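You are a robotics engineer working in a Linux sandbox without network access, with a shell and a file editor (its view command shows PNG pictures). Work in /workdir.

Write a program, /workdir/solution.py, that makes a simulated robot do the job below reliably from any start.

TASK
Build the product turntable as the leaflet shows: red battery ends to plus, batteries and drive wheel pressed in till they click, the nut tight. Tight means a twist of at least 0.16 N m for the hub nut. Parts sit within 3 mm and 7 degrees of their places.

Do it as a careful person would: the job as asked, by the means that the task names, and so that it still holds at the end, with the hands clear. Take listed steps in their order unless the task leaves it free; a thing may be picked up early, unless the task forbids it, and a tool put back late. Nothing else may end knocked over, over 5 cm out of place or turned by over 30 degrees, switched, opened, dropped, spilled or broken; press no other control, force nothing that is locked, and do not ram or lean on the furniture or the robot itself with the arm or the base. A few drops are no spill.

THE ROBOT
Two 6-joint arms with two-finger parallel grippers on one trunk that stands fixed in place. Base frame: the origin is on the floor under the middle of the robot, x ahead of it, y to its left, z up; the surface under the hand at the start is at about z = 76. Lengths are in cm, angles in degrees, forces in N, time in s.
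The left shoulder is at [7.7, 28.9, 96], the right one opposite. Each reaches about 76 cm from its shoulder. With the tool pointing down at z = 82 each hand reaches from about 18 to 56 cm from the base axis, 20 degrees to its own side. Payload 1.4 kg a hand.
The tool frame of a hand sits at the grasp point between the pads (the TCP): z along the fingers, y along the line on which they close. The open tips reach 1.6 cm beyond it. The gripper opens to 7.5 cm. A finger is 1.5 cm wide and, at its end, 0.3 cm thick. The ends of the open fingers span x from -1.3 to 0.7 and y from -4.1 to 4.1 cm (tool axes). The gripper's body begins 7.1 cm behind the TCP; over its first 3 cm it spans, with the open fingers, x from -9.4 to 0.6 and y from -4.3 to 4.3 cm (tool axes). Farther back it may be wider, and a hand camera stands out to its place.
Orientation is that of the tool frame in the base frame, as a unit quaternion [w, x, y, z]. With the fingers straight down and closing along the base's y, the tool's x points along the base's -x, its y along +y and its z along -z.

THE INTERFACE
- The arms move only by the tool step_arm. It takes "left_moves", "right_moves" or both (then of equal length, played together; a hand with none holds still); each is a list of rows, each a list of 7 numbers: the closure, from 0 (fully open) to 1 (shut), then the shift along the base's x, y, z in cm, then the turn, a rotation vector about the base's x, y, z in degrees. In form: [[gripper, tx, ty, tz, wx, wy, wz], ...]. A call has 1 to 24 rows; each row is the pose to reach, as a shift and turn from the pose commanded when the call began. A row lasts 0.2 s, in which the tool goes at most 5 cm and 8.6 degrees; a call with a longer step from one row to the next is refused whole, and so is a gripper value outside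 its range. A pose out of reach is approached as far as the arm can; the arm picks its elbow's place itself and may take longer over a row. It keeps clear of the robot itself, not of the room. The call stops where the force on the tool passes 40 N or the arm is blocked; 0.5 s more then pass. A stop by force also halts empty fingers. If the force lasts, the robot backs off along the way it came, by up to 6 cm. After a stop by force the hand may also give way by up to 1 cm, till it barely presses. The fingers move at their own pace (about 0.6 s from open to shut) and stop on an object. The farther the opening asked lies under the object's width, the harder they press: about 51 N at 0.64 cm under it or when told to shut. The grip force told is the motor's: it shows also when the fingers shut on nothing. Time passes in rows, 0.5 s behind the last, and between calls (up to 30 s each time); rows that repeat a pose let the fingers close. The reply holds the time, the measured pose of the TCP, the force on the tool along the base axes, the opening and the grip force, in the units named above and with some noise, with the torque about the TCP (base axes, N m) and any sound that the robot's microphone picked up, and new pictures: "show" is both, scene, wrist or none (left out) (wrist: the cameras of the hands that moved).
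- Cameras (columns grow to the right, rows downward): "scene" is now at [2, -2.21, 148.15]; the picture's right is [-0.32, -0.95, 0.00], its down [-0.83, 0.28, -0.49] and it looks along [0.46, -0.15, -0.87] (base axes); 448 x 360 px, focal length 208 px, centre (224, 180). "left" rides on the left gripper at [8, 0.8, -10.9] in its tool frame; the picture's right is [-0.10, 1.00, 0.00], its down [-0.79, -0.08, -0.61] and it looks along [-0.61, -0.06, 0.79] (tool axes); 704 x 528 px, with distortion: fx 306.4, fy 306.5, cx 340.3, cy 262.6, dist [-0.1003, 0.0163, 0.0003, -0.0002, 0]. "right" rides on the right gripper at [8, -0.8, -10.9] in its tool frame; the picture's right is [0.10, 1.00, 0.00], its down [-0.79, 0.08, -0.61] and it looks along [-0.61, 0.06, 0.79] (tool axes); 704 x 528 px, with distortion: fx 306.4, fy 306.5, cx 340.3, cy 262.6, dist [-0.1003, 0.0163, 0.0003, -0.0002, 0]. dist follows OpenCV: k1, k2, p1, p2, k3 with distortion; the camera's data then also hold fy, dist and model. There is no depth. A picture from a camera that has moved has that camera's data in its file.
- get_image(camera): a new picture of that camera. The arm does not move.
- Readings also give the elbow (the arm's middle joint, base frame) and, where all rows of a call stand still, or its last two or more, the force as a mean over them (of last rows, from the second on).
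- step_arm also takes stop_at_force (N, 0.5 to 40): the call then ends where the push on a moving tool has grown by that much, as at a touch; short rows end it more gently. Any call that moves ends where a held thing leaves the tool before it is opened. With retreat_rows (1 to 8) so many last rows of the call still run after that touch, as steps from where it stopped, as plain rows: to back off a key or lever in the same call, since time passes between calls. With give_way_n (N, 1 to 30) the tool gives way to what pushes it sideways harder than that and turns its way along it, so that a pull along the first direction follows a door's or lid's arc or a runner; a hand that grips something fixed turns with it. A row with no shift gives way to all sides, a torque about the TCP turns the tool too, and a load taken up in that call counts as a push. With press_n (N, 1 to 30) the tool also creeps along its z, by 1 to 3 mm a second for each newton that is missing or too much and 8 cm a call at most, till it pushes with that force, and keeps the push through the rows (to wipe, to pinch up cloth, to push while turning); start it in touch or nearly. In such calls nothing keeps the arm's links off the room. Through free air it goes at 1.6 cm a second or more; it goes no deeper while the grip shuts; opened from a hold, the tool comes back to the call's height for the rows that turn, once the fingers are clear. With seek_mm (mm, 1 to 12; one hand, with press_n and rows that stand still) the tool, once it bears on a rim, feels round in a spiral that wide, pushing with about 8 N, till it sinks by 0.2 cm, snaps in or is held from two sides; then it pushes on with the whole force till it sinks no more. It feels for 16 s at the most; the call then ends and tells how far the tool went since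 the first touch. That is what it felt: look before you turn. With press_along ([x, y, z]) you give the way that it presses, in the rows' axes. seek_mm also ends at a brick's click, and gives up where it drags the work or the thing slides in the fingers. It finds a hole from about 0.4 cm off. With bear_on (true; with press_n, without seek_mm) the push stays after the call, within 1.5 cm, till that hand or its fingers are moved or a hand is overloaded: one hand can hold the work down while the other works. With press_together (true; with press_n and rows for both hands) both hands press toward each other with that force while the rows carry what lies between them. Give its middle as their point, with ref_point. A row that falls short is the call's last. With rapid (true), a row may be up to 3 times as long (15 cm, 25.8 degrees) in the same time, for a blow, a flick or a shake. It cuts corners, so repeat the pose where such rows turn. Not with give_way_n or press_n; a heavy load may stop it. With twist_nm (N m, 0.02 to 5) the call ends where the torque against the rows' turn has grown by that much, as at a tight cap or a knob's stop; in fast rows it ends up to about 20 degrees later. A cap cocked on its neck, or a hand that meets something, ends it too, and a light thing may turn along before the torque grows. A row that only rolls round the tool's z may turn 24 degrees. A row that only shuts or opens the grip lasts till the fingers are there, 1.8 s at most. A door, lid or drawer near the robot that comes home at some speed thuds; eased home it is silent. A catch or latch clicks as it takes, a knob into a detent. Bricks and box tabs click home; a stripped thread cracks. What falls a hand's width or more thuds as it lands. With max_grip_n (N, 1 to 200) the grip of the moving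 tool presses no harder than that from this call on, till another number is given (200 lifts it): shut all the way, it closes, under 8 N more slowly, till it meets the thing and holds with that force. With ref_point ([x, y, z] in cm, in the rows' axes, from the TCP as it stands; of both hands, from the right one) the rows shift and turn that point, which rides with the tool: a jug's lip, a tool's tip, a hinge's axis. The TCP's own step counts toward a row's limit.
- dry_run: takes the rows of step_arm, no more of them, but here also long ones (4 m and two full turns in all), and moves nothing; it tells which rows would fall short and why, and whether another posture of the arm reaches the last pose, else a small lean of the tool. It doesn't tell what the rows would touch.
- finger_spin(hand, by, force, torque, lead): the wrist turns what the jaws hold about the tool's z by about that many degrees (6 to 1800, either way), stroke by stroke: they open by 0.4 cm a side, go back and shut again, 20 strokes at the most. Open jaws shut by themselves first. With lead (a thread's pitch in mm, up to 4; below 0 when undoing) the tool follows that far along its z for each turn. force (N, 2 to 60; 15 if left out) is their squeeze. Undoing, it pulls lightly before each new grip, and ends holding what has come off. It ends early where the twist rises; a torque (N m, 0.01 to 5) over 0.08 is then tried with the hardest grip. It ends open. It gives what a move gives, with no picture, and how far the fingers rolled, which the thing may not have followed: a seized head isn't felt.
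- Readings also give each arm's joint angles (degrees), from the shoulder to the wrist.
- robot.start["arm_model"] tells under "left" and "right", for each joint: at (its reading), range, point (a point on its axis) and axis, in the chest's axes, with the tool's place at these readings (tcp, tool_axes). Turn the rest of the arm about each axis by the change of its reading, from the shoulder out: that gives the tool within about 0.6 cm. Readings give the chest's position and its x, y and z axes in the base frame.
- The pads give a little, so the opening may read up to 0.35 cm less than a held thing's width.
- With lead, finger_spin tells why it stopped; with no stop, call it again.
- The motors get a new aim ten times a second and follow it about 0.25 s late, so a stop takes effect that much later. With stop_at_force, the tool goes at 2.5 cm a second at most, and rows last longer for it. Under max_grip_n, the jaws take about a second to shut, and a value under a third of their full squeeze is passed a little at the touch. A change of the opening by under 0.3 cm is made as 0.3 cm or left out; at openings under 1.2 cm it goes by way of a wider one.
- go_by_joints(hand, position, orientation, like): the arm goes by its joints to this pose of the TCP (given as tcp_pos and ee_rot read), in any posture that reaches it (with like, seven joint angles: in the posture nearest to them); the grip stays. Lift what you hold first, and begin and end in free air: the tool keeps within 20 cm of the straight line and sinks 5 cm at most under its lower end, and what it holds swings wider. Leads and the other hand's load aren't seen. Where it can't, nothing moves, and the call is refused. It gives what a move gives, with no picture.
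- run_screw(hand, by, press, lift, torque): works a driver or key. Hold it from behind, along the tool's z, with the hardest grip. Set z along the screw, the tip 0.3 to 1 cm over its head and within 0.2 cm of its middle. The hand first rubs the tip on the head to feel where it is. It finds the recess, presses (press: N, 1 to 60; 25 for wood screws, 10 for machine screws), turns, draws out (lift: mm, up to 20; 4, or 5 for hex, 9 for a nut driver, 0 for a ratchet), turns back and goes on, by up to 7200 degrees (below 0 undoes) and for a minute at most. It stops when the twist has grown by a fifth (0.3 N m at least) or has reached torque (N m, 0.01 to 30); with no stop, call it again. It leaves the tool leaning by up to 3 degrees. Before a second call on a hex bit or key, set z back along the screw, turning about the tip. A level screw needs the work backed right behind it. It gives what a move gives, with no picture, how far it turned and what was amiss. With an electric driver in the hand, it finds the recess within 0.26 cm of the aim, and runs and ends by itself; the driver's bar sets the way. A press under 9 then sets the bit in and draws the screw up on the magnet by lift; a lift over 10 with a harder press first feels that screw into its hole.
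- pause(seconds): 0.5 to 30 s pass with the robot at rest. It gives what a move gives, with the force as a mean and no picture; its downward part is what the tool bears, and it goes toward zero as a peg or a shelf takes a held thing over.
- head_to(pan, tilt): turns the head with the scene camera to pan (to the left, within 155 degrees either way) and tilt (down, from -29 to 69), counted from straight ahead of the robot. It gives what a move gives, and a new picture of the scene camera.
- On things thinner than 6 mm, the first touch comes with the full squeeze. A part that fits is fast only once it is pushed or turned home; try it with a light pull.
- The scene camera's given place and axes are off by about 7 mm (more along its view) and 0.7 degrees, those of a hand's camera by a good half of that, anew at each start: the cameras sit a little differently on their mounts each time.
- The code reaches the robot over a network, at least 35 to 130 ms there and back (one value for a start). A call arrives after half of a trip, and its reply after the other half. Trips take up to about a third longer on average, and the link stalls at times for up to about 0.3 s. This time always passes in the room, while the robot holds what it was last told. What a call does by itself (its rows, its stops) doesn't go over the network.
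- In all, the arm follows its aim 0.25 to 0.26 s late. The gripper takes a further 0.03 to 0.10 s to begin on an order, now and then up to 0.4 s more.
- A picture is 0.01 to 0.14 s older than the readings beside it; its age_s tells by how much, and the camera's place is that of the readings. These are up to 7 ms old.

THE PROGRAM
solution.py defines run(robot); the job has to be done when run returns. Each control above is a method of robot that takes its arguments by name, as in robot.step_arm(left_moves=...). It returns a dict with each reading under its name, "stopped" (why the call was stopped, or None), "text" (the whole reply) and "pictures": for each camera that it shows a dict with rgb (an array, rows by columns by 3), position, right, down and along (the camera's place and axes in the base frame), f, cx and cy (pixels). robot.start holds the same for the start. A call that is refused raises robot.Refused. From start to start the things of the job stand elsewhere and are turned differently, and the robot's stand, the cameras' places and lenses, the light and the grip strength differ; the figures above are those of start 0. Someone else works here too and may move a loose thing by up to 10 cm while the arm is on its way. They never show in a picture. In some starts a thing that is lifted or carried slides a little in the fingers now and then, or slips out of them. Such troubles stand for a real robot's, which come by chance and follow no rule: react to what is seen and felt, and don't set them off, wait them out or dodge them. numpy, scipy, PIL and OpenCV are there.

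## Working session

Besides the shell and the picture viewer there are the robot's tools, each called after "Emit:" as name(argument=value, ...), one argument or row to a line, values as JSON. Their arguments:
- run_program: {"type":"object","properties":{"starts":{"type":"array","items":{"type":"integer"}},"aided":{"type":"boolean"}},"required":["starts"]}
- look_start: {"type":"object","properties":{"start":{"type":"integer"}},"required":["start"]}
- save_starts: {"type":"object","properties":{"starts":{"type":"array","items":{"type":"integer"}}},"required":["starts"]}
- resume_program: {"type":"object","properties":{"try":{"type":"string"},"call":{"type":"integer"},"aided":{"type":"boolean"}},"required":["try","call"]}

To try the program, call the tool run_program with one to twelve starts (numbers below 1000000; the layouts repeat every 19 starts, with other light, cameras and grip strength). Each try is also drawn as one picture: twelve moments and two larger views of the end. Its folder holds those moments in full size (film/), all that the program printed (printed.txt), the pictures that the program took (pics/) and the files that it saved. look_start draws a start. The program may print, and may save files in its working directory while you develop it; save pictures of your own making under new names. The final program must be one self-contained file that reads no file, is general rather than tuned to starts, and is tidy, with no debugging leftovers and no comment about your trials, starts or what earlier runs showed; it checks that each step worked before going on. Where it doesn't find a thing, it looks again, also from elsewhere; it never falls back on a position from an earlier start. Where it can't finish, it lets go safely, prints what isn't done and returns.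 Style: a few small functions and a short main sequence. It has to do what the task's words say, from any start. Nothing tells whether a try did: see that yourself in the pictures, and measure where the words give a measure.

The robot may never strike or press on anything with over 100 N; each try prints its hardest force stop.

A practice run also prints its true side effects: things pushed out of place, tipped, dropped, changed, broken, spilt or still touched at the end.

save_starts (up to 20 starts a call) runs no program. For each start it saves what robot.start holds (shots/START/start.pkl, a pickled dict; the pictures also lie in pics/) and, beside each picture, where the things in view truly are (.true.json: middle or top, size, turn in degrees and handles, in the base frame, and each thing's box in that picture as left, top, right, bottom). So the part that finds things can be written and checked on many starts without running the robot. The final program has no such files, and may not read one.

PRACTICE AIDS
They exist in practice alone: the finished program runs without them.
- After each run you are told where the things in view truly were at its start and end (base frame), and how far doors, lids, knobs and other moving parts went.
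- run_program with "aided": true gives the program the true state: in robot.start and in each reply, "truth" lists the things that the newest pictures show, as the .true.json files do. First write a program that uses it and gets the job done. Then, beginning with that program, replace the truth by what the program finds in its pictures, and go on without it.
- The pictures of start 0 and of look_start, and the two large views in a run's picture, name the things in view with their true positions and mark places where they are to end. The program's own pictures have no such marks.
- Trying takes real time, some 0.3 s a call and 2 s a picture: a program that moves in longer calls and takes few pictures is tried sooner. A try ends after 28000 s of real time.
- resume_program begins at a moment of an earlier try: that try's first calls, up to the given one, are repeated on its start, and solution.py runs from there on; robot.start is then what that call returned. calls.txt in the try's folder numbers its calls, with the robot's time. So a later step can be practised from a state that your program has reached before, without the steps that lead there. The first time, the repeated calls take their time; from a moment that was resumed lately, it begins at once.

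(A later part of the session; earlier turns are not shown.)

```bash
cd /workdir && cat src/f_arm.py dev.py lg.sh
```

```text
# ---------------------------------------------------------------- moving an arm

# A joint's command has to lead it by so many times the way that it is to go, and by so many degrees at the most.
DRAG, FRICTION = np.array([0.7, 2.5, 0.7, 0.8, 2, 0.9]), np.array([0.22, 0.85, 0.55, 0.45, 0.42, 0.33])
STIFFNESS = np.array([1.4, 1.4, 1.4, 0.18, 0.2, 0.18])  # N m for each degree of lead
HELD_UP = 0.8  # a tool that stays so many cm short of its aim has met something
FREE_AIR = LEVEL + 11
PLATFORM_FRONT, PLATFORM_TOP = 17.6, 86.6  # what the arms stand on
NOTHING = np.zeros((0, 3))
LEANS = sorted(range(-50, 51), key=abs)


class Trouble(Exception):
    """A step did not work."""


class Arm:
    """One arm. Its poses are true ones: what the motors read, corrected by the arm's calibration."""

    def __init__(self, robot, side):
        self.robot, self.side, self.chain = robot, side, Chain(robot.start, side)
        self.sign = 1 if side == "left" else -1
        self.errors, self.gains = np.zeros(9), np.ones(3)
        self.closure, self.load, self.other, self.seen, self.heard = 0.0, NOTHING, None, [], ""
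        self.columns = np.vstack([ring(r, z, 2) + self.chain.foot * [1, y, 0] for r, y in ((6.5, 1), (9, -1)) for z in range(86, 112, 2)]
                                 + [[PLATFORM_FRONT - 0.5, y, PLATFORM_TOP - 0.5] for y in range(-45, 46, 2)])
        self.note(robot.start)
        self.aim = self.chain.inverse(self.read)
        self.mount = inv(self.read) @ View(robot.start["pictures"][side]).T

    def note(self, reply):
        w, *xyz = reply[self.side + "_ee_rot"]
        self.read = pose(reply[self.side + "_tcp_pos"], Rotation.from_quat([*xyz, w]).as_matrix())
        self.force, self.moment, self.width = (np.array(reply[self.side + name]) for name in ("_ft_force", "_moment", "_width"))

    def true(self, q, errors=None):
        errors = self.errors if errors is None else errors
        return moved(self.chain.forward(q + errors[:6]), errors[6:])

    def joints(self, T):
        return self.chain.inverse(moved(T, -self.errors[6:])) - self.errors[:6]

    @property
    def q(self):
        return self.chain.inverse(self.read)

    @property
    def pose(self):
        return self.true(self.q)

    def step(self, path, **options):
        """One call that leads the command through these joint angles."""
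        start, poses = self.chain.forward(self.aim), [self.chain.forward(q) for q in path]
        rows = [[self.closure, *(T - start)[:3, 3].tolist(), *rotvec(T @ inv(start)).tolist()] for T in poses]
        try:
            reply = self.robot.step_arm(**{self.side + "_moves": rows}, **options)
        except self.robot.Refused as refusal:
            raise Trouble(f"a move of the {self.side} arm was refused: {refusal}") from None
        self.note(reply)
        self.aim, self.heard = path[-1], self.heard + str(reply.get("heard") or "")
        if reply["stopped"]:
            self.other.note(reply)
            self.aim, self.other.aim = self.q, self.other.q
            raise Trouble(f"the {self.side} arm was stopped: {reply['stopped']}")
        if "out of reach" in reply["text"]:
            self.aim = self.q
            with suppress(self.robot.Refused):
                self.robot.go_by_joints(hand=self.side, position=reply[self.side + "_tcp_pos"], orientation=reply[self.side + "_ee_rot"],
                                        like=reply[self.side + "_joint angles"])
            raise Trouble(f"the {self.side} arm's aim is out of reach")

    def follow(self, stops, pace):
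        """Lead the command through these joint angles at no more than pace cm a row."""
        path = [self.aim]
        for q in stops:
            count = 1
            while True:
                part = np.linspace(path[-1], q, count + 1)
                poses = [self.chain.forward(p) for p in part]
                size = max(max(norm(g[:3]) / pace, norm(g[3:]) / 8) for g in map(gap, poses, poses[1:]))
                if size <= 1:
                    break
                count = max(count + 1, int(count * size))
            path += list(part[1:])
        for first in range(1, len(path), 24):
            self.step(path[first:first + 24])

    def within_limits(self, T):
        """Joint angles that bring the tool to T, leaning as little as the joints' limits allow."""
        across = unit(np.cross(Z, T[:3, 3] - self.chain.foot))
        q = self.joints(np.array([pose(T[:3, 3], rot(across * lean) @ T[:3, :3]) for lean in LEANS]))
        pitches = np.minimum(q - self.chain.limits[:, 0], self.chain.limits[:, 1] - q)[:, 1:4].min(1)
        return q[np.minimum(pitches, 3).argmax()].clip(*(self.chain.limits + [3, -3]).T)

    def glide(self, poses, pace=0.7, lead=0):
        """Go through these poses, each joint's command leading by its friction. In touch, the soft arm presses
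        with 3 to 10 N for each cm that a pose lies beyond it."""
        q, goals, path = self.q, [self.within_limits(T) for T in poses], []
        slack = self.aim - lead - q
        slack = np.where(slack * (goals[0] - q) > 0, slack.clip(-FRICTION, FRICTION), 0) * 0.6
        for goal in goals:
            slack, q = np.clip(slack + DRAG * (goal - q), -FRICTION, FRICTION), goal
            path.append(q + slack + lead)
        self.follow(path, pace)

    def straight(self, goal):
        """Go to a pose along a straight line."""
        start = self.pose
        step = gap(start, goal)
        self.glide([nudged(start, step * share) for share in np.linspace(0, 1, 2 + int(norm(step[:3]) / 0.6))[1:]])

    def settle(self, T, tolerance):
        """Come to rest at T. The joints stick, so it takes a few goes."""
        lead = np.zeros(6)
        for attempt in range(7):
            miss = (self.pose - T)[:3, 3]
            if norm(miss * [1, 1, 0.5]) < tolerance * (1 + attempt / 5) and norm(gap(self.pose, T)[3:]) < 1.5:
                break
            if attempt > 3 and norm(miss) > HELD_UP:
                raise Trouble(f"the {self.side} arm doesn't get to its aim")
            lead += (attempt > 1) * 0.3 * (self.within_limits(T) - self.q).clip(-FRICTION, FRICTION)
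            self.glide([T], lead=lead)
        log('settled', attempt, (self.pose - T)[:3, 3])

    def sink(self, goal, height, lowest):
        """Go down toward a goal from a height over it until the tool is held up."""
        while height > lowest and (self.pose - goal)[2, 3] - height < HELD_UP:
            height -= 0.5
            self.glide([moved(goal, Z * height)])
            log('sink', round(height, 2), (self.pose - goal)[:3, 3], self.force)

    def press_till_click(self, point, most):
        """Press straight down at a point of the load, harder and harder."""
        q, held = self.within_limits(moved(self.pose, -Z * 0.3)), apply(inv(self.pose), point)
        levers = np.array([apply(self.true(q) - self.true(q + step), held)[2] for step in np.eye(6)]) / np.radians(100)
        for force in range(8, most + 1, 4):
            if "snap" not in self.heard:
                self.follow([q + force * levers / STIFFNESS + FRICTION * np.tanh(levers / 0.03)], 0.7)
                log('press', force, self.force, self.moment, gap(self.true(q), self.pose), self.heard)
        self.relax()
        return "snap" in self.heard

    def relax(self):
        self.follow([self.q], 0.7)

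    def set_opening(self, width, **options):
        self.closure = closure_for(width)
        self.step([self.aim] * 2, **options)

    def lift_needed(self, T):
        return max(0, FREE_AIR - apply(T, np.vstack([gripper_corners(self.width), self.load]))[:, 2].min())

    def cleared(self, T):
        """T raised into the free air and moved off the arm's own column."""
        out = unit((T[:3, 3] - self.chain.foot) * [1, 1, 0])
        return moved(T, Z * self.lift_needed(T) + out * max(0, 9 - ((apply(T, gripper_corners(OPEN)) - self.chain.foot) @ out).min()))

    def travel(self, goal, opening=None):
        """Go to a pose by way of the free air above the work."""
        start = self.pose
        rise, fall = ([moved(T, Z * z) for z in np.linspace(0, self.lift_needed(T), 1 + int(np.ceil(self.lift_needed(T) / 2.5)))] for T in (start, goal))
        across = [self.true(q) for q in np.linspace(self.within_limits(rise[-1]), self.within_limits(fall[-1]), 2 + int(norm(gap(start, goal)) / 25))]
        if opening is not None and opening > self.width + 1 and len(rise) > 1:
            self.glide(rise[1:], pace=3)
            rise = []
        self.closure = self.closure if opening is None else closure_for(opening)
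        self.glide(rise[1:] + [self.cleared(T) for T in across[1:-1]] + fall[::-1], pace=3)

    def park(self):
        goal = pose([26, 45 * self.sign, 98], DOWN)
        if norm((self.pose - goal)[:3, 3]) > 4:
            self.travel(goal)

    def look(self):
        view = View(self.robot.get_image(camera=self.side)["pictures"][self.side], self.gains)
        view.arm, view.q, view.width = self, self.q, self.width
        return self.place_view(view)

    def place_view(self, view):
        """Give a view of this hand's camera its calibrated pose, and mask the gripper in it."""
        tool = self.true(view.q)
        view.T, view.hidden[:] = tool @ self.mount, 0
        for side in (1, -1):
            for piece in ([FINGER_OUTSIDE[:6], FINGER_INSIDE[:4]], [FINGER_OUTSIDE[5:], FINGER_INSIDE[3:], FINGER_ROOT[1:]]):
                view.hide(apply(tool, finger_points(np.vstack(piece), view.width, side)))
        view.hide(apply(tool, block_corners(np.array([[-9.5, -6, -9], [1, 6, -5.4]]))))
        return view

    def costs(self, poses, obstacles, floor, width, opening, lift=0):
        """How awkward each pose is for this arm: leaning, near a joint's limit, or close to things. Infinite where it can't be taken."""
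        lean = angle(poses[:, :3, 2], -Z)
        room = self.chain.room(self.joints(np.array([poses, moved(poses, Z * lift), moved(poses, -poses[:, :3, 2] * min(lift, 3))]))).min(0)
        cost = np.where((lean < 64) & (room > 4), (lean / 30) ** 2 + (np.maximum(14 - room, 0) / 8) ** 2, np.inf)
        usable = np.flatnonzero(np.isfinite(cost))
        if len(usable):
            R, p = poses[usable, :3, :3], poses[usable, :3, 3]
            corners = gripper_corners(opening)
            x, _, z = np.moveaxis(R @ corners.T + p[:, :, None], 1, 0)
            tips, body = z[:, corners[:, 2] > 0].min(1) - floor + 0.25, (z[:, corners[:, 2] < 0].min(1) - LEVEL - 0.3) * 0.4
            clearance = np.minimum(np.minimum(tips, body), np.maximum(x - PLATFORM_FRONT, z - PLATFORM_TOP).min(1))
            for points, span in ((obstacles, opening), (self.columns, OPEN)):
                near = points[norm(points - p.mean(0), axis=1) < 19 + norm(p - p.mean(0), axis=1).max()]
                local = ((near - p[:, None]) @ R).astype(np.float32)
                clearance = np.minimum(gripper_distance(local, width, span).min(1, initial=9), clearance)
            cost[usable] += np.where(clearance > -0.15, (np.maximum(0.55 - clearance, 0) / 0.2) ** 2, np.inf)
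        return cost

    def vantage(self, target, wish, distance, obstacles, floor):
        """The cost and pose of the best place from which the camera sees a target over the fingertips, looking about along wish."""
        turns = np.array([rot(Z * yaw) @ rot(Y * pitch) @ DOWN for yaw in range(-180, 180, 12) for pitch in (12, 0, -10, -20, -30, -40)])
        sight, reaches = turns @ unit([-0.36, 0, 1]), np.array([1, 1.2, 1.45, 1.75, 2.1])
        poses = np.array([pose(target - s * distance * r - R @ self.mount[:3, 3], R) for r in reaches for R, s in zip(turns, sight)])
        cost = self.costs(poses, obstacles + Z * 1.5, floor, OPEN, OPEN) + np.add.outer(8 * (reaches - 1), (angle(sight, wish) / 15) ** 2).ravel()
        return cost.min(), poses[cost.argmin()]


# ================================================================ development only
import pickle, time, builtins, os
np.set_printoptions(suppress=True,precision=2,linewidth=200)
REPLAY=os.environ.get('REPLAY')
LOG=None if REPLAY else open('log.txt','w')
SPY=[]
def log(*a): builtins.print(f'[{SPY[0].n if SPY else 0}]',*a,file=LOG,flush=True)
TRUTH={}
def _strip(o):
    o=dict(o)
    if o.get('pictures'): o['pictures']={k:{a:b for a,b in p.items() if a!='rgb'} for k,p in o['pictures'].items()}
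    return o
QUIET=('time_s','left joints','right joints','stops so far','left_','right_','chest','head pan','picture','Picture','truth')
class Halt(BaseException): pass
class Spy:
    def __init__(s,r):
        s.r=r; s.n=0; s.start=r.start; s.Refused=r.Refused; s.take(r.start); SPY[:]=[s]
        s.f=None if REPLAY else open('calls.pkl','wb')
        s.save('start',{},r.start)
    def save(s,k,a,o):
        if s.f: pickle.dump((k,a,_strip(o)),s.f); s.f.flush()
    def take(s,o):
        if o.get('truth'):
            for n in {t['name'] for t in o['truth']}: TRUTH[n]=[t for t in o['truth'] if t['name']==n]
    def __getattr__(s,k):
        def f(**a):
            if not REPLAY and (os.path.exists('/workdir/STOP') or os.path.exists('STOP')): raise Halt()
            try: o=getattr(s.r,k)(**a)
            except s.Refused as e:
                s.save(k,a,{'refused':str(e)}); log('REFUSED',k,e); raise
            s.n+=1; s.take(o); s.save(k,a,o)
            extra=[l for l in o.get('text','').split('\n') if l.strip() and not l.startswith(QUIET)]
            if (o.get('stopped') or extra) and k!='get_image': log('>>',k,o.get('stopped'),' / '.join(extra)[:400])
            return o
        return f
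_look=Arm.look
def look(self):
    v=_look(self); v.n=self.robot.n; v.side=self.side; v.gains=self.gains; REPLAY and VIEWS.append(v); return v
Arm.look=look
VIEWS=[]

def save_state(b,tag):
    arms=[{k:v for k,v in a.__dict__.items() if k not in('robot','other')} for a in b.arms]
    names={id(k.shape):i for i,k in enumerate(PARTS)}
    for a in arms: a['chain']=a['chain'].__dict__
    if not REPLAY: pickle.dump(dict(arms=arms,board=b.board,ribs=b.ribs,base=b.product.pose,fitted=[(names[id(s)],T) for s,T in b.product.fitted],loose=[(names[id(p.shape)],p.pose) for p in b.loose]),open(f'state_{tag}.pkl','wb'))
    log('STATE',tag,'call',b.robot.n,'cpu %.0f'%time.process_time(),'wall %.0f'%(time.time()-T0))
T0=time.time()
def load_state(robot,path):
    d=pickle.load(open(path,'rb')); b=Bench.__new__(Bench); b.robot=robot; b.product=Product(); b.board=d.get('board'); b.ribs=d.get('ribs',NOTHING)
    b.arms=[Arm.__new__(Arm) for _ in range(2)]
    for a,o,s in zip(b.arms,b.arms[::-1],d['arms']):
        c=Chain.__new__(Chain); c.__dict__.update(s['chain']); a.__dict__.update(s); a.chain=c; a.robot=robot; a.other=o; a.columns=np.vstack([ring(r, z, 2) + a.chain.foot * [1, y, 0] for r, y in ((6.5, 1), (9, -1)) for z in range(86, 112, 2)]+ [[PLATFORM_FRONT - 0.5, y, PLATFORM_TOP - 0.5] for y in range(-45, 46, 2)])
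    b.product.pose=d['base']; b.product.fitted=[(PARTS[i].shape,T) for i,T in d['fitted']]; b.loose=[]
    for i,T in d['loose']: b.loose.append(Part(PARTS[i])); b.loose[-1].pose=T
    return b
def rel_truth(name):
    if 'turntable base' not in TRUTH: return ''
    B=TRUTH['turntable base'][0]; R=rot(Z*B['yaw'])
    return [(R.T@(np.array(t['centre'])-B['centre'])+Z*3.9,t.get('tilt'))+((round((t['yaw']-B['yaw'])%180),) if name=='roller' and t.get('yaw') is not None else ()) for t in TRUTH.get(name,[]) if norm(np.array(t['centre'])[:2]-B['centre'][:2])<9]
def tr(*names,near=None): return [(t['centre'],t['yaw'],t['tilt']) for n in names for t in TRUTH.get(n,[]) if near is None or norm(t['centre']-near)<4]
def print(*a): builtins.print(*a); log('PRINT',*a)
_fit_next,_tighten,_run=fit_next,tighten,run
def fit_next(bench,seat):
    save_state(bench,len(bench.product.fitted)); return _fit_next(bench,seat)
def tighten(bench,seat):
    save_state(bench,'nut'); return _tighten(bench,seat)
def run(robot):
    try: _run(Spy(robot))
    except Halt: log('HALTED')
    except Exception:
        import traceback; log(traceback.format_exc()); raise
#!/bin/sh
# lg.sh run from to [pattern]
awk -v a=$2 -v b=$3 '{n=substr($1,2)+0; if(n>=a&&n<=b) print}' runs/$1/log.txt | grep -E "${4:-.}" | sed -e 's/array(//g; s/np.float64//g; s/  */ /g; s/\[ /[/g; s/ \]/]/g' | cut -c1-${W:-190}
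```

```bash
cd /workdir && W=210 ./lg.sh 037_start105 0 9999 'PRINT|plan|STATE|>>|width|peck' | head -120
```

```text
[28] STATE 0 call 28 cpu 70 wall 261
[33] plan battery to 0 left grip 21 take 0.8 end 7.3 total 8.1 direct 8.1 [56.14 4.68 78.75] [0.06 -1. 0.]
[43] width 1.27 1.4
[48] PRINT Trying again: the battery is held askew.
[66] plan battery to 0 left grip 21 take 2.2 end 7.7 total 9.9 direct 9.9 [56.28 4.7 78.72] [0.07 -1. 0.]
[76] width 1.3 1.4
[81] PRINT Trying again: the battery is held askew.
[99] plan battery to 0 left grip 21 take 2.5 end 7.6 total 10.1 direct 10.1 [56.29 4.7 78.78] [0.07 -1. 0.01]
[111] width 1.3 1.4
[116] PRINT Trying again: the battery is held askew.
[134] plan battery to 0 left grip 26 take 3.3 end 11.9 total 15.2 direct 15.2 [56.28 4.72 78.76] [0.07 -1. 0.]
[143] width 1.3 1.4
[160] peck 0 battery aim [0.01 0.] at [-0.07 0.04 0.37] chance 0.96 err [0.05 -0.01 0.1] ray [-0.27 0.04 -0.96] [([-1.12, 2.68, 2.4]), 5)]
[179] peck 1 battery aim [-0.01 0.] at [-0.06 0.01 0.3] chance 0.82 err [0.08 -0.02 0.23] ray [-0.27 0.05 -0.96] [([-1.27, 2.72, 2.4]), 4)]
[197] peck 2 battery aim [-0.05 0.02] at [-0.07 0.03 0.38] chance 0.42 err [0.15 -0.02 0.49] ray [-0.27 0.05 -0.96] [([-1.23, 2.64, 2.4]), 4)]
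[198] PRINT Trying again: the battery is held askew.
[216] plan battery to 0 left grip 103 take 4.0 end 17.3 total 21.3 direct 21.3 [55.9 5.04 78.73] [0.11 -0.99 0.01]
[226] width 0.0 5.1
[226] PRINT Trying again: the battery isn't held as it should be.
[236] plan battery to 0 left grip 105 take 3.5 end 14.5 total 17.9 direct 17.9 [56.01 5.16 78.81] [0.12 -0.99 0.]
[246] width 0.0 5.1
[246] PRINT Trying again: the battery isn't held as it should be.
[256] plan battery to 0 left grip 47 take 4.2 end 17.2 total 21.4 direct 21.4 [55.99 5.13 78.81] [0.12 -0.99 0.]
[266] width 1.27 1.4
[284] peck 0 battery aim [-0.01 0.] at [-0.27 0.01 0.69] chance 0.74 err [0.06 -0. -0.02] ray [0.94 -0.03 -0.34] [([-1.22, 2.74, 2.5]), 24)]
[285] >> step_arm None heard: snap
[289] STATE 1 call 289 cpu 214 wall 835
[296] plan battery to 3 left grip 85 take 11.6 end 4.0 total 28.2 direct inf [46.72 -9.5 77.5] [0.5 0.87 0.]
[303] width 4.9 5.1
[320] plan battery to 0 left grip 54 take 2.1 end 3.4 total 5.5 direct 5.5 [50.52 4.02 78.79] [0.11 -0.99 0.]
[336] width 1.27 1.4
[351] peck 0 battery aim [-0. 0.] at [0.09 0.05 0.4] chance 0.95 err [-0.08 -0.01 0.08] ray [0.67 0.08 -0.74] [([-1.23, 2.64, 2.]), 26), ([-1.19, -2.69, 2.4]), 41)]
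[352] >> step_arm None heard: snap
[356] STATE 2 call 356 cpu 237 wall 954
[361] plan motor to 2 left grip 26 take 0.6 end 4.5 total 14.7 direct inf [46.72 -9.5 78.21] [0.34 0. 0.94]
[370] width 2.35 2.5
[387] plan motor to 0 right grip 5 take 0.6 end 1.7 total 2.3 direct 2.3 [53.98 -2.58 78.64] [0. 0. 1.]
[395] width 2.35 2.5
[410] peck 0 motor aim [-0. -0.01] at [0.05 0.1 -0.08] chance 0.97 err [-0.03 -0.05 0.09] ray [0.16 0.09 -0.98] [([5.93, -0.02, 2.7]), 0)]
[414] STATE 3 call 414 cpu 252 wall 1036
[419] plan drive wheel to 0 left grip 8 take 1.2 end 1.9 total 3.1 direct 3.1 [53.7 -2.42 80.46] [-0. -0.01 1.]
[429] width 2.55 2.7
[447] peck 0 drive wheel aim [-0. 0.] at [-0.03 0.15 -0.8] chance 0.99 err [0. -0. 0.09] ray [-0.04 -0.03 -1.] [([6.04, 0.07, 3.8]), 1)]
[449] >> step_arm None heard: snap
[453] STATE 4 call 453 cpu 255 wall 1083
[458] plan roller to 3 left grip 3 take 0.2 end 0.8 total 22.3 direct inf [46.72 -9.5 77.8] [0.5 0.87 0.]
[467] width 1.7 1.8
[484] plan roller to 0 right grip 0 take 0.0 end 15.3 total 15.3 direct 15.3 [59.13 1.32 80.53] [-0.93 0.37 -0.]
[494] width 1.68 1.8
[507] peck 0 roller aim [0.01 -0.01] at [-0.35 0.19 -0.05] chance 1.00 err [0.16 -0.07 0.06] ray [-0.89 0.38 -0.24] [([2.87, 5.33, 3.4]), 5, 62)]
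[511] STATE 5 call 511 cpu 276 wall 1174
[517] plan roller to 10 left grip 13 take 2.4 end 2.9 total 16.5 direct inf [46.72 -9.5 78.01] [0. 0.94 0.34]
[526] width 1.85 2.0
[544] plan roller to 0 left grip 1 take 1.3 end 2.5 total 3.8 direct 3.8 [52.88 9.58 80.35] [-0.1 1. 0.]
[556] width 1.68 1.8
[569] peck 0 roller aim [0.01 -0.01] at [0.05 0.21 -0.21] chance 0.98 err [-0.01 -0.15 0.17] ray [0.04 0.75 -0.66] [([-5.94, -0.08, 3.4]), 168, 0), ([2.76, 5.24, 3.4]), 0, 62)]
[573] STATE 6 call 573 cpu 289 wall 1257
[578] plan roller to 14 left grip 6 take 4.4 end 1.5 total 17.0 direct inf [46.72 -9.5 78.01] [-0.81 -0.47 0.34]
[589] width 1.85 2.0
[607] plan roller to 0 left grip 1 take 1.3 end 2.5 total 3.8 direct 3.8 [48.3 0.08 80.32] [0.83 0.56 -0.]
[616] width 1.68 1.8
[630] peck 0 roller aim [-0.02 -0.01] at [0.16 0.11 -0.15] chance 0.98 err [-0.11 -0.06 0.14] ray [0.68 0.31 -0.66] [([2.76, -5.32, 3.4]), 169, 117), ([-5.93, 0.02, 3.4]), 162, 0), ([2.76, 5.24, 3.4]), 0, 62)]
[634] STATE 7 call 634 cpu 302 wall 1339
[639] plan platter to 0 right grip 8 take 0.8 end 2.1 total 2.9 direct 2.9 [53.5 3.46 81.83] [0. 0.01 1.]
[648] width 4.28 4.4
[662] PRINT Trying again: the right arm doesn't get to its aim.
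[680] plan platter to 0 right grip 0 take 2.2 end 6.3 total 8.4 direct 8.4 [53.32 3.41 81.72] [0. 0. 1.]
[691] width 4.25 4.4
[714] peck 0 platter aim [-0.01 0.01] at [-0.13 0.08 0.23] chance 0.90 err [0.09 -0.07 -0.05] ray [-0.16 0.87 -0.46] [([0. , 0. , 4.9]), 0)]
[718] STATE 8 call 718 cpu 312 wall 1450
[723] plan hub nut to 0 left grip 9 take 0.1 end 0.9 total 0.9 direct 0.9 [53.23 3.64 85.21] [0. -0.01 1.]
[737] width 2.83 2.95
[753] peck 0 hub nut aim [0.01 -0.] at [0.01 0.08 0.03] chance 0.89 err [0. -0.03 0.05] ray [-0.12 0.07 -0.99] [([0.2 , -0.02, 8.8]), 14)]
[763] PRINT Trying again: the hub nut doesn't sit right.
[847] PRINT Trying again: no arm can take the hub nut to its place.
[855] PRINT Trying again: no arm can take the hub nut to its place.
[864] plan hub nut to 0 right grip 10 take 2.2 end 1.2 total 3.4 direct 3.4 [53.34 3.45 84.85] [-0. 0.01 1.]
[876] PRINT Trying again: the fingers don't get round the hub nut.
[887] PRINT Trying again: no arm can take the hub nut to its place.
[895] plan hub nut to 0 left grip 3 take 2.7 end 2.4 total 5.1 direct 5.1 [53.36 3.46 84.81] [0. 0.01 1.]
[904] width 2.88 2.95
[920] peck 0 hub nut aim [0.01 0.] at [0.02 0.03 0.36] chance 0.22 err [-0.03 -0.17 0.12] ray [0.16 0.81 -0.56] [([0.02, 0.2 , 8.7]), 178)]
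[928] peck 1 hub nut aim [0.05 0.2] at [0.1 0.22 0.36] chance 0.04 err [-0.04 -0.3 0.23] ray [0.16 0.81 -0.56] [([0.14, 0.39, 8.6]), 178)]
[937] peck 2 hub nut aim [0.02 0.36] at [0.01 0.48 0.37] chance 0.00 err [-0.05 -0.28 0.26] ray [0.16 0.81 -0.56] [([0.07, 0.7 , 8.6]), 178)]
[946] peck 3 hub nut aim [-0. 0.27] at [-0.11 0.27 0.36] chance 0.00 err [-0.09 -0.29 0.28] ray [0.16 0.82 -0.56] [([-0.06, 0.41, 8.6]), 177)]
[959] peck 4 hub nut aim [0.14 0.29] at [0.23 0.41 0.36] chance 0.00 err [-0.06 -0.25 0.29] ray [0.16 0.82 -0.56] [([0.26, 0.58, 8.6]), 178)]
[968] peck 5 hub nut aim [0.11 0.55] at [0.09 0.67 0.37] chance 0.00 err [-0.06 -0.18 0.29] ray [0.16 0.82 -0.56] [([0.09, 0.9 , 8.6]), 177)]
[986] peck 6 hub nut aim [0.16 0.01] at [-0.04 -0.09 -0.96] chance 1.00 err [-0.05 -0.18 0.29] ray [0.16 0.82 -0.55] [([0. , 0. , 7.3]), 177)]
[990] STATE nut call 990 cpu 424 wall 1892
[1005] PRINT Trying again: the hub nut isn't between the fingers.
[1025] PRINT Trying again: the hub nut isn't between the fingers.
[1035] PRINT Trying again: the hub nut isn't between the fingers.
[1045] PRINT Trying again: the hub nut isn't between the fingers.
[1051] PRINT Stopped: the hub nut could not be tightened. Not done: hub nut, plinth.
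```

```bash
cd /workdir && W=230 ./lg.sh 037_start105 718 1060 | grep -v -E 'sink|settled' | head -150
```

```text
[718] base 0.79 [-0.24 -0.05 0.43 -0.02 0.52 -2.57]
[718] confirm 0.76 [-0.02 0.09 -0.06] [-0.02 -0. 0.] [([0. , 0. , 4.9]), 0)]
[718] STATE 8 call 718 cpu 312 wall 1450
[721] inspect hub nut [([39.4 , 9.69, 77.2]), [-0.12, 0.05, 0.99]), 0.57), ([39.42, 9.69, 77.19]), [-0.12, 0.05, 0.99]), 0.56)]
[723] inspect hub nut [([39.5 , 9.68, 77.21]), [-0.34, 0.23, 0.91]), 0.59), ([40.16, 9.94, 76.47]), [-0.54, -0.05, 0.84]), 0.67), ([39.6 , 9.71, 77.05]), [-0.33, 0.23, 0.92]), 0.61)]
[723] fused [39.74 9.7 76.76] [-0.41 -0.06 0.91] 0.56 [([37.9, 9.4, 76.9], 70.0, 10)]
[723] plan hub nut to 0 left grip 9 take 0.1 end 0.9 total 0.9 direct 0.9 [53.23 3.64 85.21] [0. -0.01 1.]
[725] see_part 0.65 [0.06 -0.12 -0.19] 0.0
[727] see_part 0.61 [0.13 -0.04 -0.34] 0.5
[736] at part [-0.02 0.11 -0.51 -0.19 0.14 -0.09] [-1. 3.5 9.5]
[737] width 2.83 2.95
[739] hold 0.54 [-0.14 -0.05 -0.02 0. -0. 0.] [-0.08 -0.05 2.07]
[741] hold 0.69 [-0.02 -0.03 -0.04 0. -0. 0.] [-0.07 -0.08 2.11]
[741] base 0.95 [0.3 0.24 -0.26 0.72 -1.23 -0.07]
[744] hold 0.7 [0.03 -0.01 -0.02 -0. -0. 0.] [-0.09 -0.09 2.09]
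[744] base 0.92 [-0.02 -0. -0.05 0.24 0.19 -0.]
[744] miss [-0.16 -0.04 -0.31] [0.44 0.2 0.07] [([0.08, -0.21, 9.6]), 15)]
[753] hold 0.74 [-0. 0.03 0. -0. -0. -0.] [-0.07 -0.05 2.07]
[753] base 0.93 [0.04 -0.09 -0.1 0.07 0.17 0.]
[753] peck 0 hub nut aim [0.01 -0.] at [0.01 0.08 0.03] chance 0.89 err [0. -0.03 0.05] ray [-0.12 0.07 -0.99] [([0.2 , -0.02, 8.8]), 14)]
[757] base 0.98 [-0.04 0.1 0.15 -0.31 -0.2 0.01]
[757] confirm 0.26 [-0.44 -0.37 -0.01] [1.37 -1.22 0.09] [([5.32, -1.97, 5.6]), 180)]
[761] base 0.83 [0.24 -0.19 0.04 -0.43 0.14 -0.21]
[761] confirm 0.27 [0.29 -0.52 0.33] [0.33 1.42 -1.19] [([5.32, -1.97, 5.6]), 180)]
[763] base 0.8 [-0.29 0.15 0.04 -0.1 0.03 0.38]
[763] confirm 0.15 [0.19 -0.26 -0.34] [1.45 0.93 -0.45] [([5.32, -1.97, 5.6]), 180)]
[763] PRINT Trying again: the hub nut doesn't sit right.
[768] base 0.84 [-0.01 -0.02 -0.11 -0.12 -0.13 0.02]
[769] base 0.86 [0. 0. -0. 0. -0.02 0.]
[769] confirm 0.17 [0.16 -0.44 -0.38] [-1.38 -0.01 -0.78] [([5.32, -1.97, 5.6]), 180)]
[771] base 0.87 [0.11 -0.01 -0. 0.04 0.19 -0.01]
[771] confirm 0.29 [0.29 -0.51 0.37] [-1.25 -1.2 -1.2] [([5.32, -1.97, 5.6]), 180)]
[773] base 0.81 [-0.08 -0.02 0.07 -0.03 -0.08 0.24]
[773] confirm 0.2 [0.03 -0.26 -0.31] [-1.5 0. 0.08] [([5.32, -1.97, 5.6]), 180)]
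[775] inspect hub nut [([51.93, 5.52, 85.15]), [-0.35, 0.43, 0.83]), 0.37), ([52.24, 4.56, 84.49]), [-0.02, 0.49, 0.87]), 0.37), ([51.97, 3.82, 84.97]), [0.45, 0.33, 0.83]), 0.31)]
[777] inspect hub nut [([50.76, 2.37, 85.22]), [-0.03, 0.54, 0.84]), 0.37), ([51.78, 2.31, 84.55]), [-0.33, 0.44, 0.84]), 0.34)]
[777] fused [51.01 1.9 85.59] [-0.26 0.54 0.8] 0.31 []
[783] found hub nut 2.25 [57.47 -6.28 77.4] [-0.12 -0.05 -0.99]
[787] inspect hub nut []
[789] inspect hub nut []
[791] inspect hub nut []
[791] fused False False 0 []
[821] found hub nut 2.22 [56.12 -6.7 77.89] [0.04 -0.03 1.]
[824] inspect hub nut []
[827] inspect hub nut []
[829] inspect hub nut []
[829] fused False False 0 []
[843] found hub nut 2.77 [51.88 -1.93 82.11] [-0.02 -0.01 1.]
[845] inspect hub nut [([53.11, -1.57, 81.55]), [-0.16, -0.05, -0.99]), 0.59), ([52.57, -1.71, 81.91]), [-0.01, 0.06, -1.]), 0.67)]
[847] inspect hub nut [([53.25, -0.25, 82.02]), [0.05, 0.14, 0.99]), 0.57), ([53.19, -0.4 , 82.34]), [0.05, 0.06, -1.]), 0.62), ([52.85, -1.15, 82.71]), [-0.06, -0. , 1.]), 0.58), ([53.03, -0.73, 82.67]), [0.04, 0.04, -1.]), 0.63)
[847] fused [52.49 -1.59 82.73] [0. -0.01 -1.] 0.62 [([50.2, -2.5, 82.4], -157.0, 180)]
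[847] PRINT Trying again: no arm can take the hub nut to its place.
[850] base 0.85 [0.08 -0.04 -0.1 0.13 0.12 -0.2]
[853] inspect hub nut [([52.34, -1.73, 82.19]), [-0.01, 0.05, -1.]), 0.66), ([51.87, -1.96, 82.42]), [0.05, -0.05, 1.]), 0.51)]
[855] inspect hub nut [([51.88, -1.7 , 82.76]), [-0.06, 0.01, -1.]), 0.71), ([51.86, -1.69, 82.39]), [0. , -0.04, 1.]), 0.76), ([51.92, -1.77, 82.7]), [0.01, 0.05, 1.]), 0.88)]
[855] fused [51.96 -1.81 82.51] [-0.04 0.01 -1.] 0.69 [([50.2, -2.5, 82.4], -157.0, 180)]
[855] PRINT Trying again: no arm can take the hub nut to its place.
[859] base 0.86 [-0.03 -0.01 -0.03 -0.08 0.09 0.03]
[862] inspect hub nut [([51.74, -2. , 82.34]), [-0.02, 0. , 1.]), 0.67), ([51.31, -1.88, 82.7]), [0.02, -0.02, 1.]), 0.69), ([51.41, -1.9 , 82.62]), [0.02, -0. , 1.]), 0.69), ([52.62, -2.69, 81.73]), [-0.01, 0.05, -1.]), 0.43), ([
[864] inspect hub nut [([51.93, -2.14, 82.38]), [-0.01, -0.01, 1.]), 0.84), ([51.86, -2.26, 82.55]), [0., 0., 1.]), 0.84), ([51.93, -2.14, 82.39]), [-0.01, -0.01, 1.]), 0.84)]
[864] fused [51.89 -2.08 82.33] [-0.03 -0.01 1.] 0.75 [([50.2, -2.5, 82.4], -157.0, 180)]
[864] plan hub nut to 0 right grip 10 take 2.2 end 1.2 total 3.4 direct 3.4 [53.34 3.45 84.85] [-0. 0.01 1.]
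[867] see_part 0.9 [-0.13 0.22 -0.95] 0.0
[870] see_part 0.88 [0.05 -0.01 -0.01] 0.4
[876] at part [0.22 0.08 -0.81 -0.25 0.36 -0.02] [-3.4 -4. 5.1]
[876] PRINT Trying again: the fingers don't get round the hub nut.
[882] base 0.85 [-0. -0.02 -0.03 -0.03 -0.05 0.]
[885] inspect hub nut [([51.53, -1.87, 81.73]), [0.1, -0. , 1.]), 0.7), ([51.59, -1.93, 81.87]), [-0.57, 0.05, 0.82]), 0.46), ([51.53, -1.88, 81.71]), [0.1 , 0.01, 0.99]), 0.7)]
[887] inspect hub nut [([53.2 , 0.82, 80.75]), [-0.1 , -0.04, -0.99]), 0.54), ([52.79, 0.1 , 81.51]), [-0.03, -0.07, -1.]), 0.5), ([52.83, 0.29, 81.33]), [-0.03, -0.05, -1.]), 0.52), ([52.57, -0.51, 81.96]), [0.02, 0.06, -1.]), 0.
[887] fused [51.91 -1.6 82.86] [-0.03 -0.03 -1.] 0.61 [([50.2, -2.4, 82.4], -157.0, 180)]
[887] PRINT Trying again: no arm can take the hub nut to its place.
[890] base 0.84 [-0. 0.03 -0. -0.01 -0.04 0.]
[893] inspect hub nut [([51.59, -1.97, 82.45]), [-0. , -0.01, 1.]), 0.72), ([51.22, -1.89, 82.77]), [0.02, -0.01, 1.]), 0.69), ([51.59, -1.97, 82.45]), [-0. , -0.01, 1.]), 0.74)]
[895] inspect hub nut [([51.97, -2.16, 82.49]), [-0., -0., 1.]), 0.81), ([51.99, -2.09, 82.77]), [0.01, -0.01, -1.]), 0.7), ([51.99, -2.11, 82.44]), [-0.01, -0.01, 1.]), 0.81)]
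[895] fused [51.96 -2.04 82.29] [-0.03 -0. 1.] 0.76 [([50.2, -2.4, 82.4], -157.0, 180)]
[895] plan hub nut to 0 left grip 3 take 2.7 end 2.4 total 5.1 direct 5.1 [53.36 3.46 84.81] [0. 0.01 1.]
[898] see_part 0.68 [-0.05 0.02 0.11] 0.1
[900] see_part 0.68 [0.03 0.01 -0.02] 0.0
[903] at part [0.04 -0.02 -0.22 -0.06 0.2 0.11] [8.2 -3.5 2.8]
[904] width 2.88 2.95
[906] hold 0.66 [0.05 0.01 0.03 -0. -0. 0.] [0.1 0.01 1.71]
[908] hold 0.62 [0.04 0.01 -0.02 -0. -0. 0.] [0.08 0.02 1.74]
[908] base 0.74 [-0.2 0.26 0.2 0.01 0. 0.34]
[911] hold 0.66 [0.02 0. -0.04 -0. 0. 0.] [0.09 0.03 1.75]
[911] base 0.77 [-0.04 -0.01 -0.05 0.11 -0.01 0.2]
[911] miss [-0.05 -0.18 0.01] [0.18 -0.63 -0.1] [([0. , 0. , 9.6]), 178)]
[920] hold 0.58 [0.02 0. -0.02 -0. 0. 0.] [0.1 0.03 1.74]
[920] base 0.77 [0.02 -0.08 -0.1 -0.2 0. 0.16]
[920] peck 0 hub nut aim [0.01 0.] at [0.02 0.03 0.36] chance 0.22 err [-0.03 -0.17 0.12] ray [0.16 0.81 -0.56] [([0.02, 0.2 , 8.7]), 178)]
[923] hold 0.61 [0.02 0. -0.01 -0. 0. 0.] [0.1 0.04 1.73]
[923] base 0.76 [0.03 0.06 0.08 0.11 -0.08 0.03]
[923] miss [-0.05 -0.16 -0.3] [0.26 -0.44 -0.13] [([0.03, 0.3 , 9.]), 178)]
[928] hold 0.59 [0.03 -0. -0.02 -0. 0. 0.] [0.09 0.03 1.74]
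[928] base 0.77 [-0.01 -0.01 0.01 -0.02 -0.03 0.1]
[928] peck 1 hub nut aim [0.05 0.2] at [0.1 0.22 0.36] chance 0.04 err [-0.04 -0.3 0.23] ray [0.16 0.81 -0.56] [([0.14, 0.39, 8.6]), 178)]
[931] hold 0.64 [0.04 -0. -0.02 -0. 0. 0.] [0.08 0.03 1.74]
[931] base 0.77 [0.01 0.04 0.05 -0.01 0.03 0.]
[931] miss [0.05 -0.15 0.01] [0.09 -0.18 0.13] [([0.04, 0.4 , 9.3]), 178)]
[937] hold 0.55 [0.04 0.01 0.02 -0. 0. 0.] [0.06 0.04 1.71]
[937] base 0.76 [-0.01 -0.08 -0.12 -0.18 0.1 0.02]
[937] peck 2 hub nut aim [0.02 0.36] at [0.01 0.48 0.37] chance 0.00 err [-0.05 -0.28 0.26] ray [0.16 0.81 -0.56] [([0.07, 0.7 , 8.6]), 178)]
[940] hold 0.61 [0.02 0.01 -0.01 -0. 0. -0.] [0.06 0.05 1.71]
[940] base 0.77 [0.03 -0.01 0.04 0.05 -0.1 0.04]
[940] miss [-0.14 -0.02 -0.11] [0.18 -0.29 -0.13] [([-0.16, 0.42, 9.2]), 177)]
[946] hold 0.56 [0.02 0.01 -0.01 -0. 0. -0.] [0.07 0.05 1.7]
[946] base 0.77 [0.01 -0.01 -0.05 0.07 0.01 0.23]
[946] peck 3 hub nut aim [-0. 0.27] at [-0.11 0.27 0.36] chance 0.00 err [-0.09 -0.29 0.28] ray [0.16 0.82 -0.56] [([-0.06, 0.41, 8.6]), 177)]
[949] hold 0.56 [0.02 -0. -0.02 -0. 0. 0.] [0.06 0.05 1.71]
[949] base 0.77 [0.18 -0.07 0.08 0.09 0.01 -0.5]
[949] miss [-0.25 -0.01 -0.2] [-0. -0.23 -0.19] [([-0.05, 0.51, 9.1]), 177)]
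[959] hold 0.55 [0.02 0. -0.01 -0. 0. -0.] [0.06 0.05 1.7]
[959] base 0.72 [-0.14 0.05 -0.03 -0.14 -0.13 1.31]
[959] peck 4 hub nut aim [0.14 0.29] at [0.23 0.41 0.36] chance 0.00 err [-0.06 -0.25 0.29] ray [0.16 0.82 -0.56] [([0.26, 0.58, 8.6]), 178)]
[962] hold 0.58 [0.02 -0. -0.01 -0. 0. 0.] [0.06 0.05 1.71]
[962] base 0.75 [-0.07 0.09 0.01 0.04 0.17 0.32]
[962] miss [0. -0.23 -0.31] [0.11 -0.48 -0.1] [([0.15, 0.49, 9.]), 177)]
[968] hold 0.56 [0. -0.01 -0. 0. 0. -0.] [0.07 0.04 1.69]
[968] base 0.77 [0.01 -0.04 -0.06 0.02 0.01 0.01]
[968] peck 5 hub nut aim [0.11 0.55] at [0.09 0.67 0.37] chance 0.00 err [-0.06 -0.18 0.29] ray [0.16 0.82 -0.56] [([0.09, 0.9 , 8.6]), 177)]
[971] hold 0.55 [0.01 0. -0.01 -0. 0. -0.] [0.06 0.05 1.7]
[971] base 0.76 [0.22 -0.11 0.19 0.12 -0.11 -0.57]
[971] miss [-0.34 0.29 -0.65] [0.31 -0.64 -0.03] [([-0.15, 0.52, 8.6]), 177)]
[977] hold 0.6 [0.02 0. -0.01 -0. 0. -0.] [0.06 0.05 1.7]
[977] base 0.77 [-0.02 0.01 -0.02 0. -0.05 0.51]
[977] miss [-0.08 -0.11 -0.15] [-0.01 -0.41 0.02] [([0.11, 0.09, 9.1]), 177)]
[986] hold 0.58 [0.03 0.04 0.02 -0. -0. 0.] [0.03 0.09 1.68]
[986] base 0.66 [-0.05 -0.03 -0.14 0.08 0.15 0.1]
[986] peck 6 hub nut aim [0.16 0.01] at [-0.04 -0.09 -0.96] chance 1.00 err [-0.05 -0.18 0.29] ray [0.16 0.82 -0.55] [([0. , 0. , 7.3]), 177)]
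[990] base 0.78 [-0.01 -0.03 0.13 0. -0.04 1.92]
[990] confirm 0.38 [-0.03 -0.12 -0.1] [-0.23 1.56 0.04] [([0. , 0. , 7.2]), 180)]
[990] STATE nut call 990 cpu 424 wall 1892
[990] stroke left 10 24
[993] base 0.77 [-0.15 0.13 -0.09 -0.14 0.06 0.17]
[997] tw 0.08 0.08 0 [7.1 -5.5 0.9]
[998] tw 0.17 0.09 0 [-6.5 2. -0.2]
[999] tw 0.25 0.1 0 [-9.7 4. 0.7]
[999] turns 0.25 2.73 [([51.7, 3.0, 84.1], 178.0, 179), ([51.6, 3.0, 80.7], -84.0, 0)]
[1003] base 0.76 [0.18 -0.07 0. 0. -0.03 -0.39]
[1005] PRINT Trying again: the hub nut isn't between the fingers.
[1010] base 0.85 [-0.01 -0.13 -0.12 -0.04 0.1 -0.2]
[1011] base 0.84 [-0.02 -0.01 -0.04 0.03 0.01 0.02]
[1011] confirm 0.47 [0.01 -0.17 -0.19] [-1. 0.43 -0.23] [([0. , 0. , 7.2]), 180)]
[1011] stroke left 10 24
[1013] base 0.75 [-0.15 -0.04 -0.04 -0.36 0.25 0.18]
[1016] tw 0.33 0.08 0.08 [1.1 -1.9 -1.1]
[1017] tw 0.42 0.08 0.09 [4.4 -3.6 0.9]
[1018] tw 0.5 0.03 0.1 [3.9 -1.9 1.5]
[1018] turns 0.50 2.9 [([51.6, 3.0, 84.1], 86.0, 179), ([51.6, 3.0, 80.7], -84.0, 0)]
[1022] base 0.77 [0.18 0.21 0.24 0.5 -0.39 -0.42]
[1025] PRINT Trying again: the hub nut isn't between the fingers.
```

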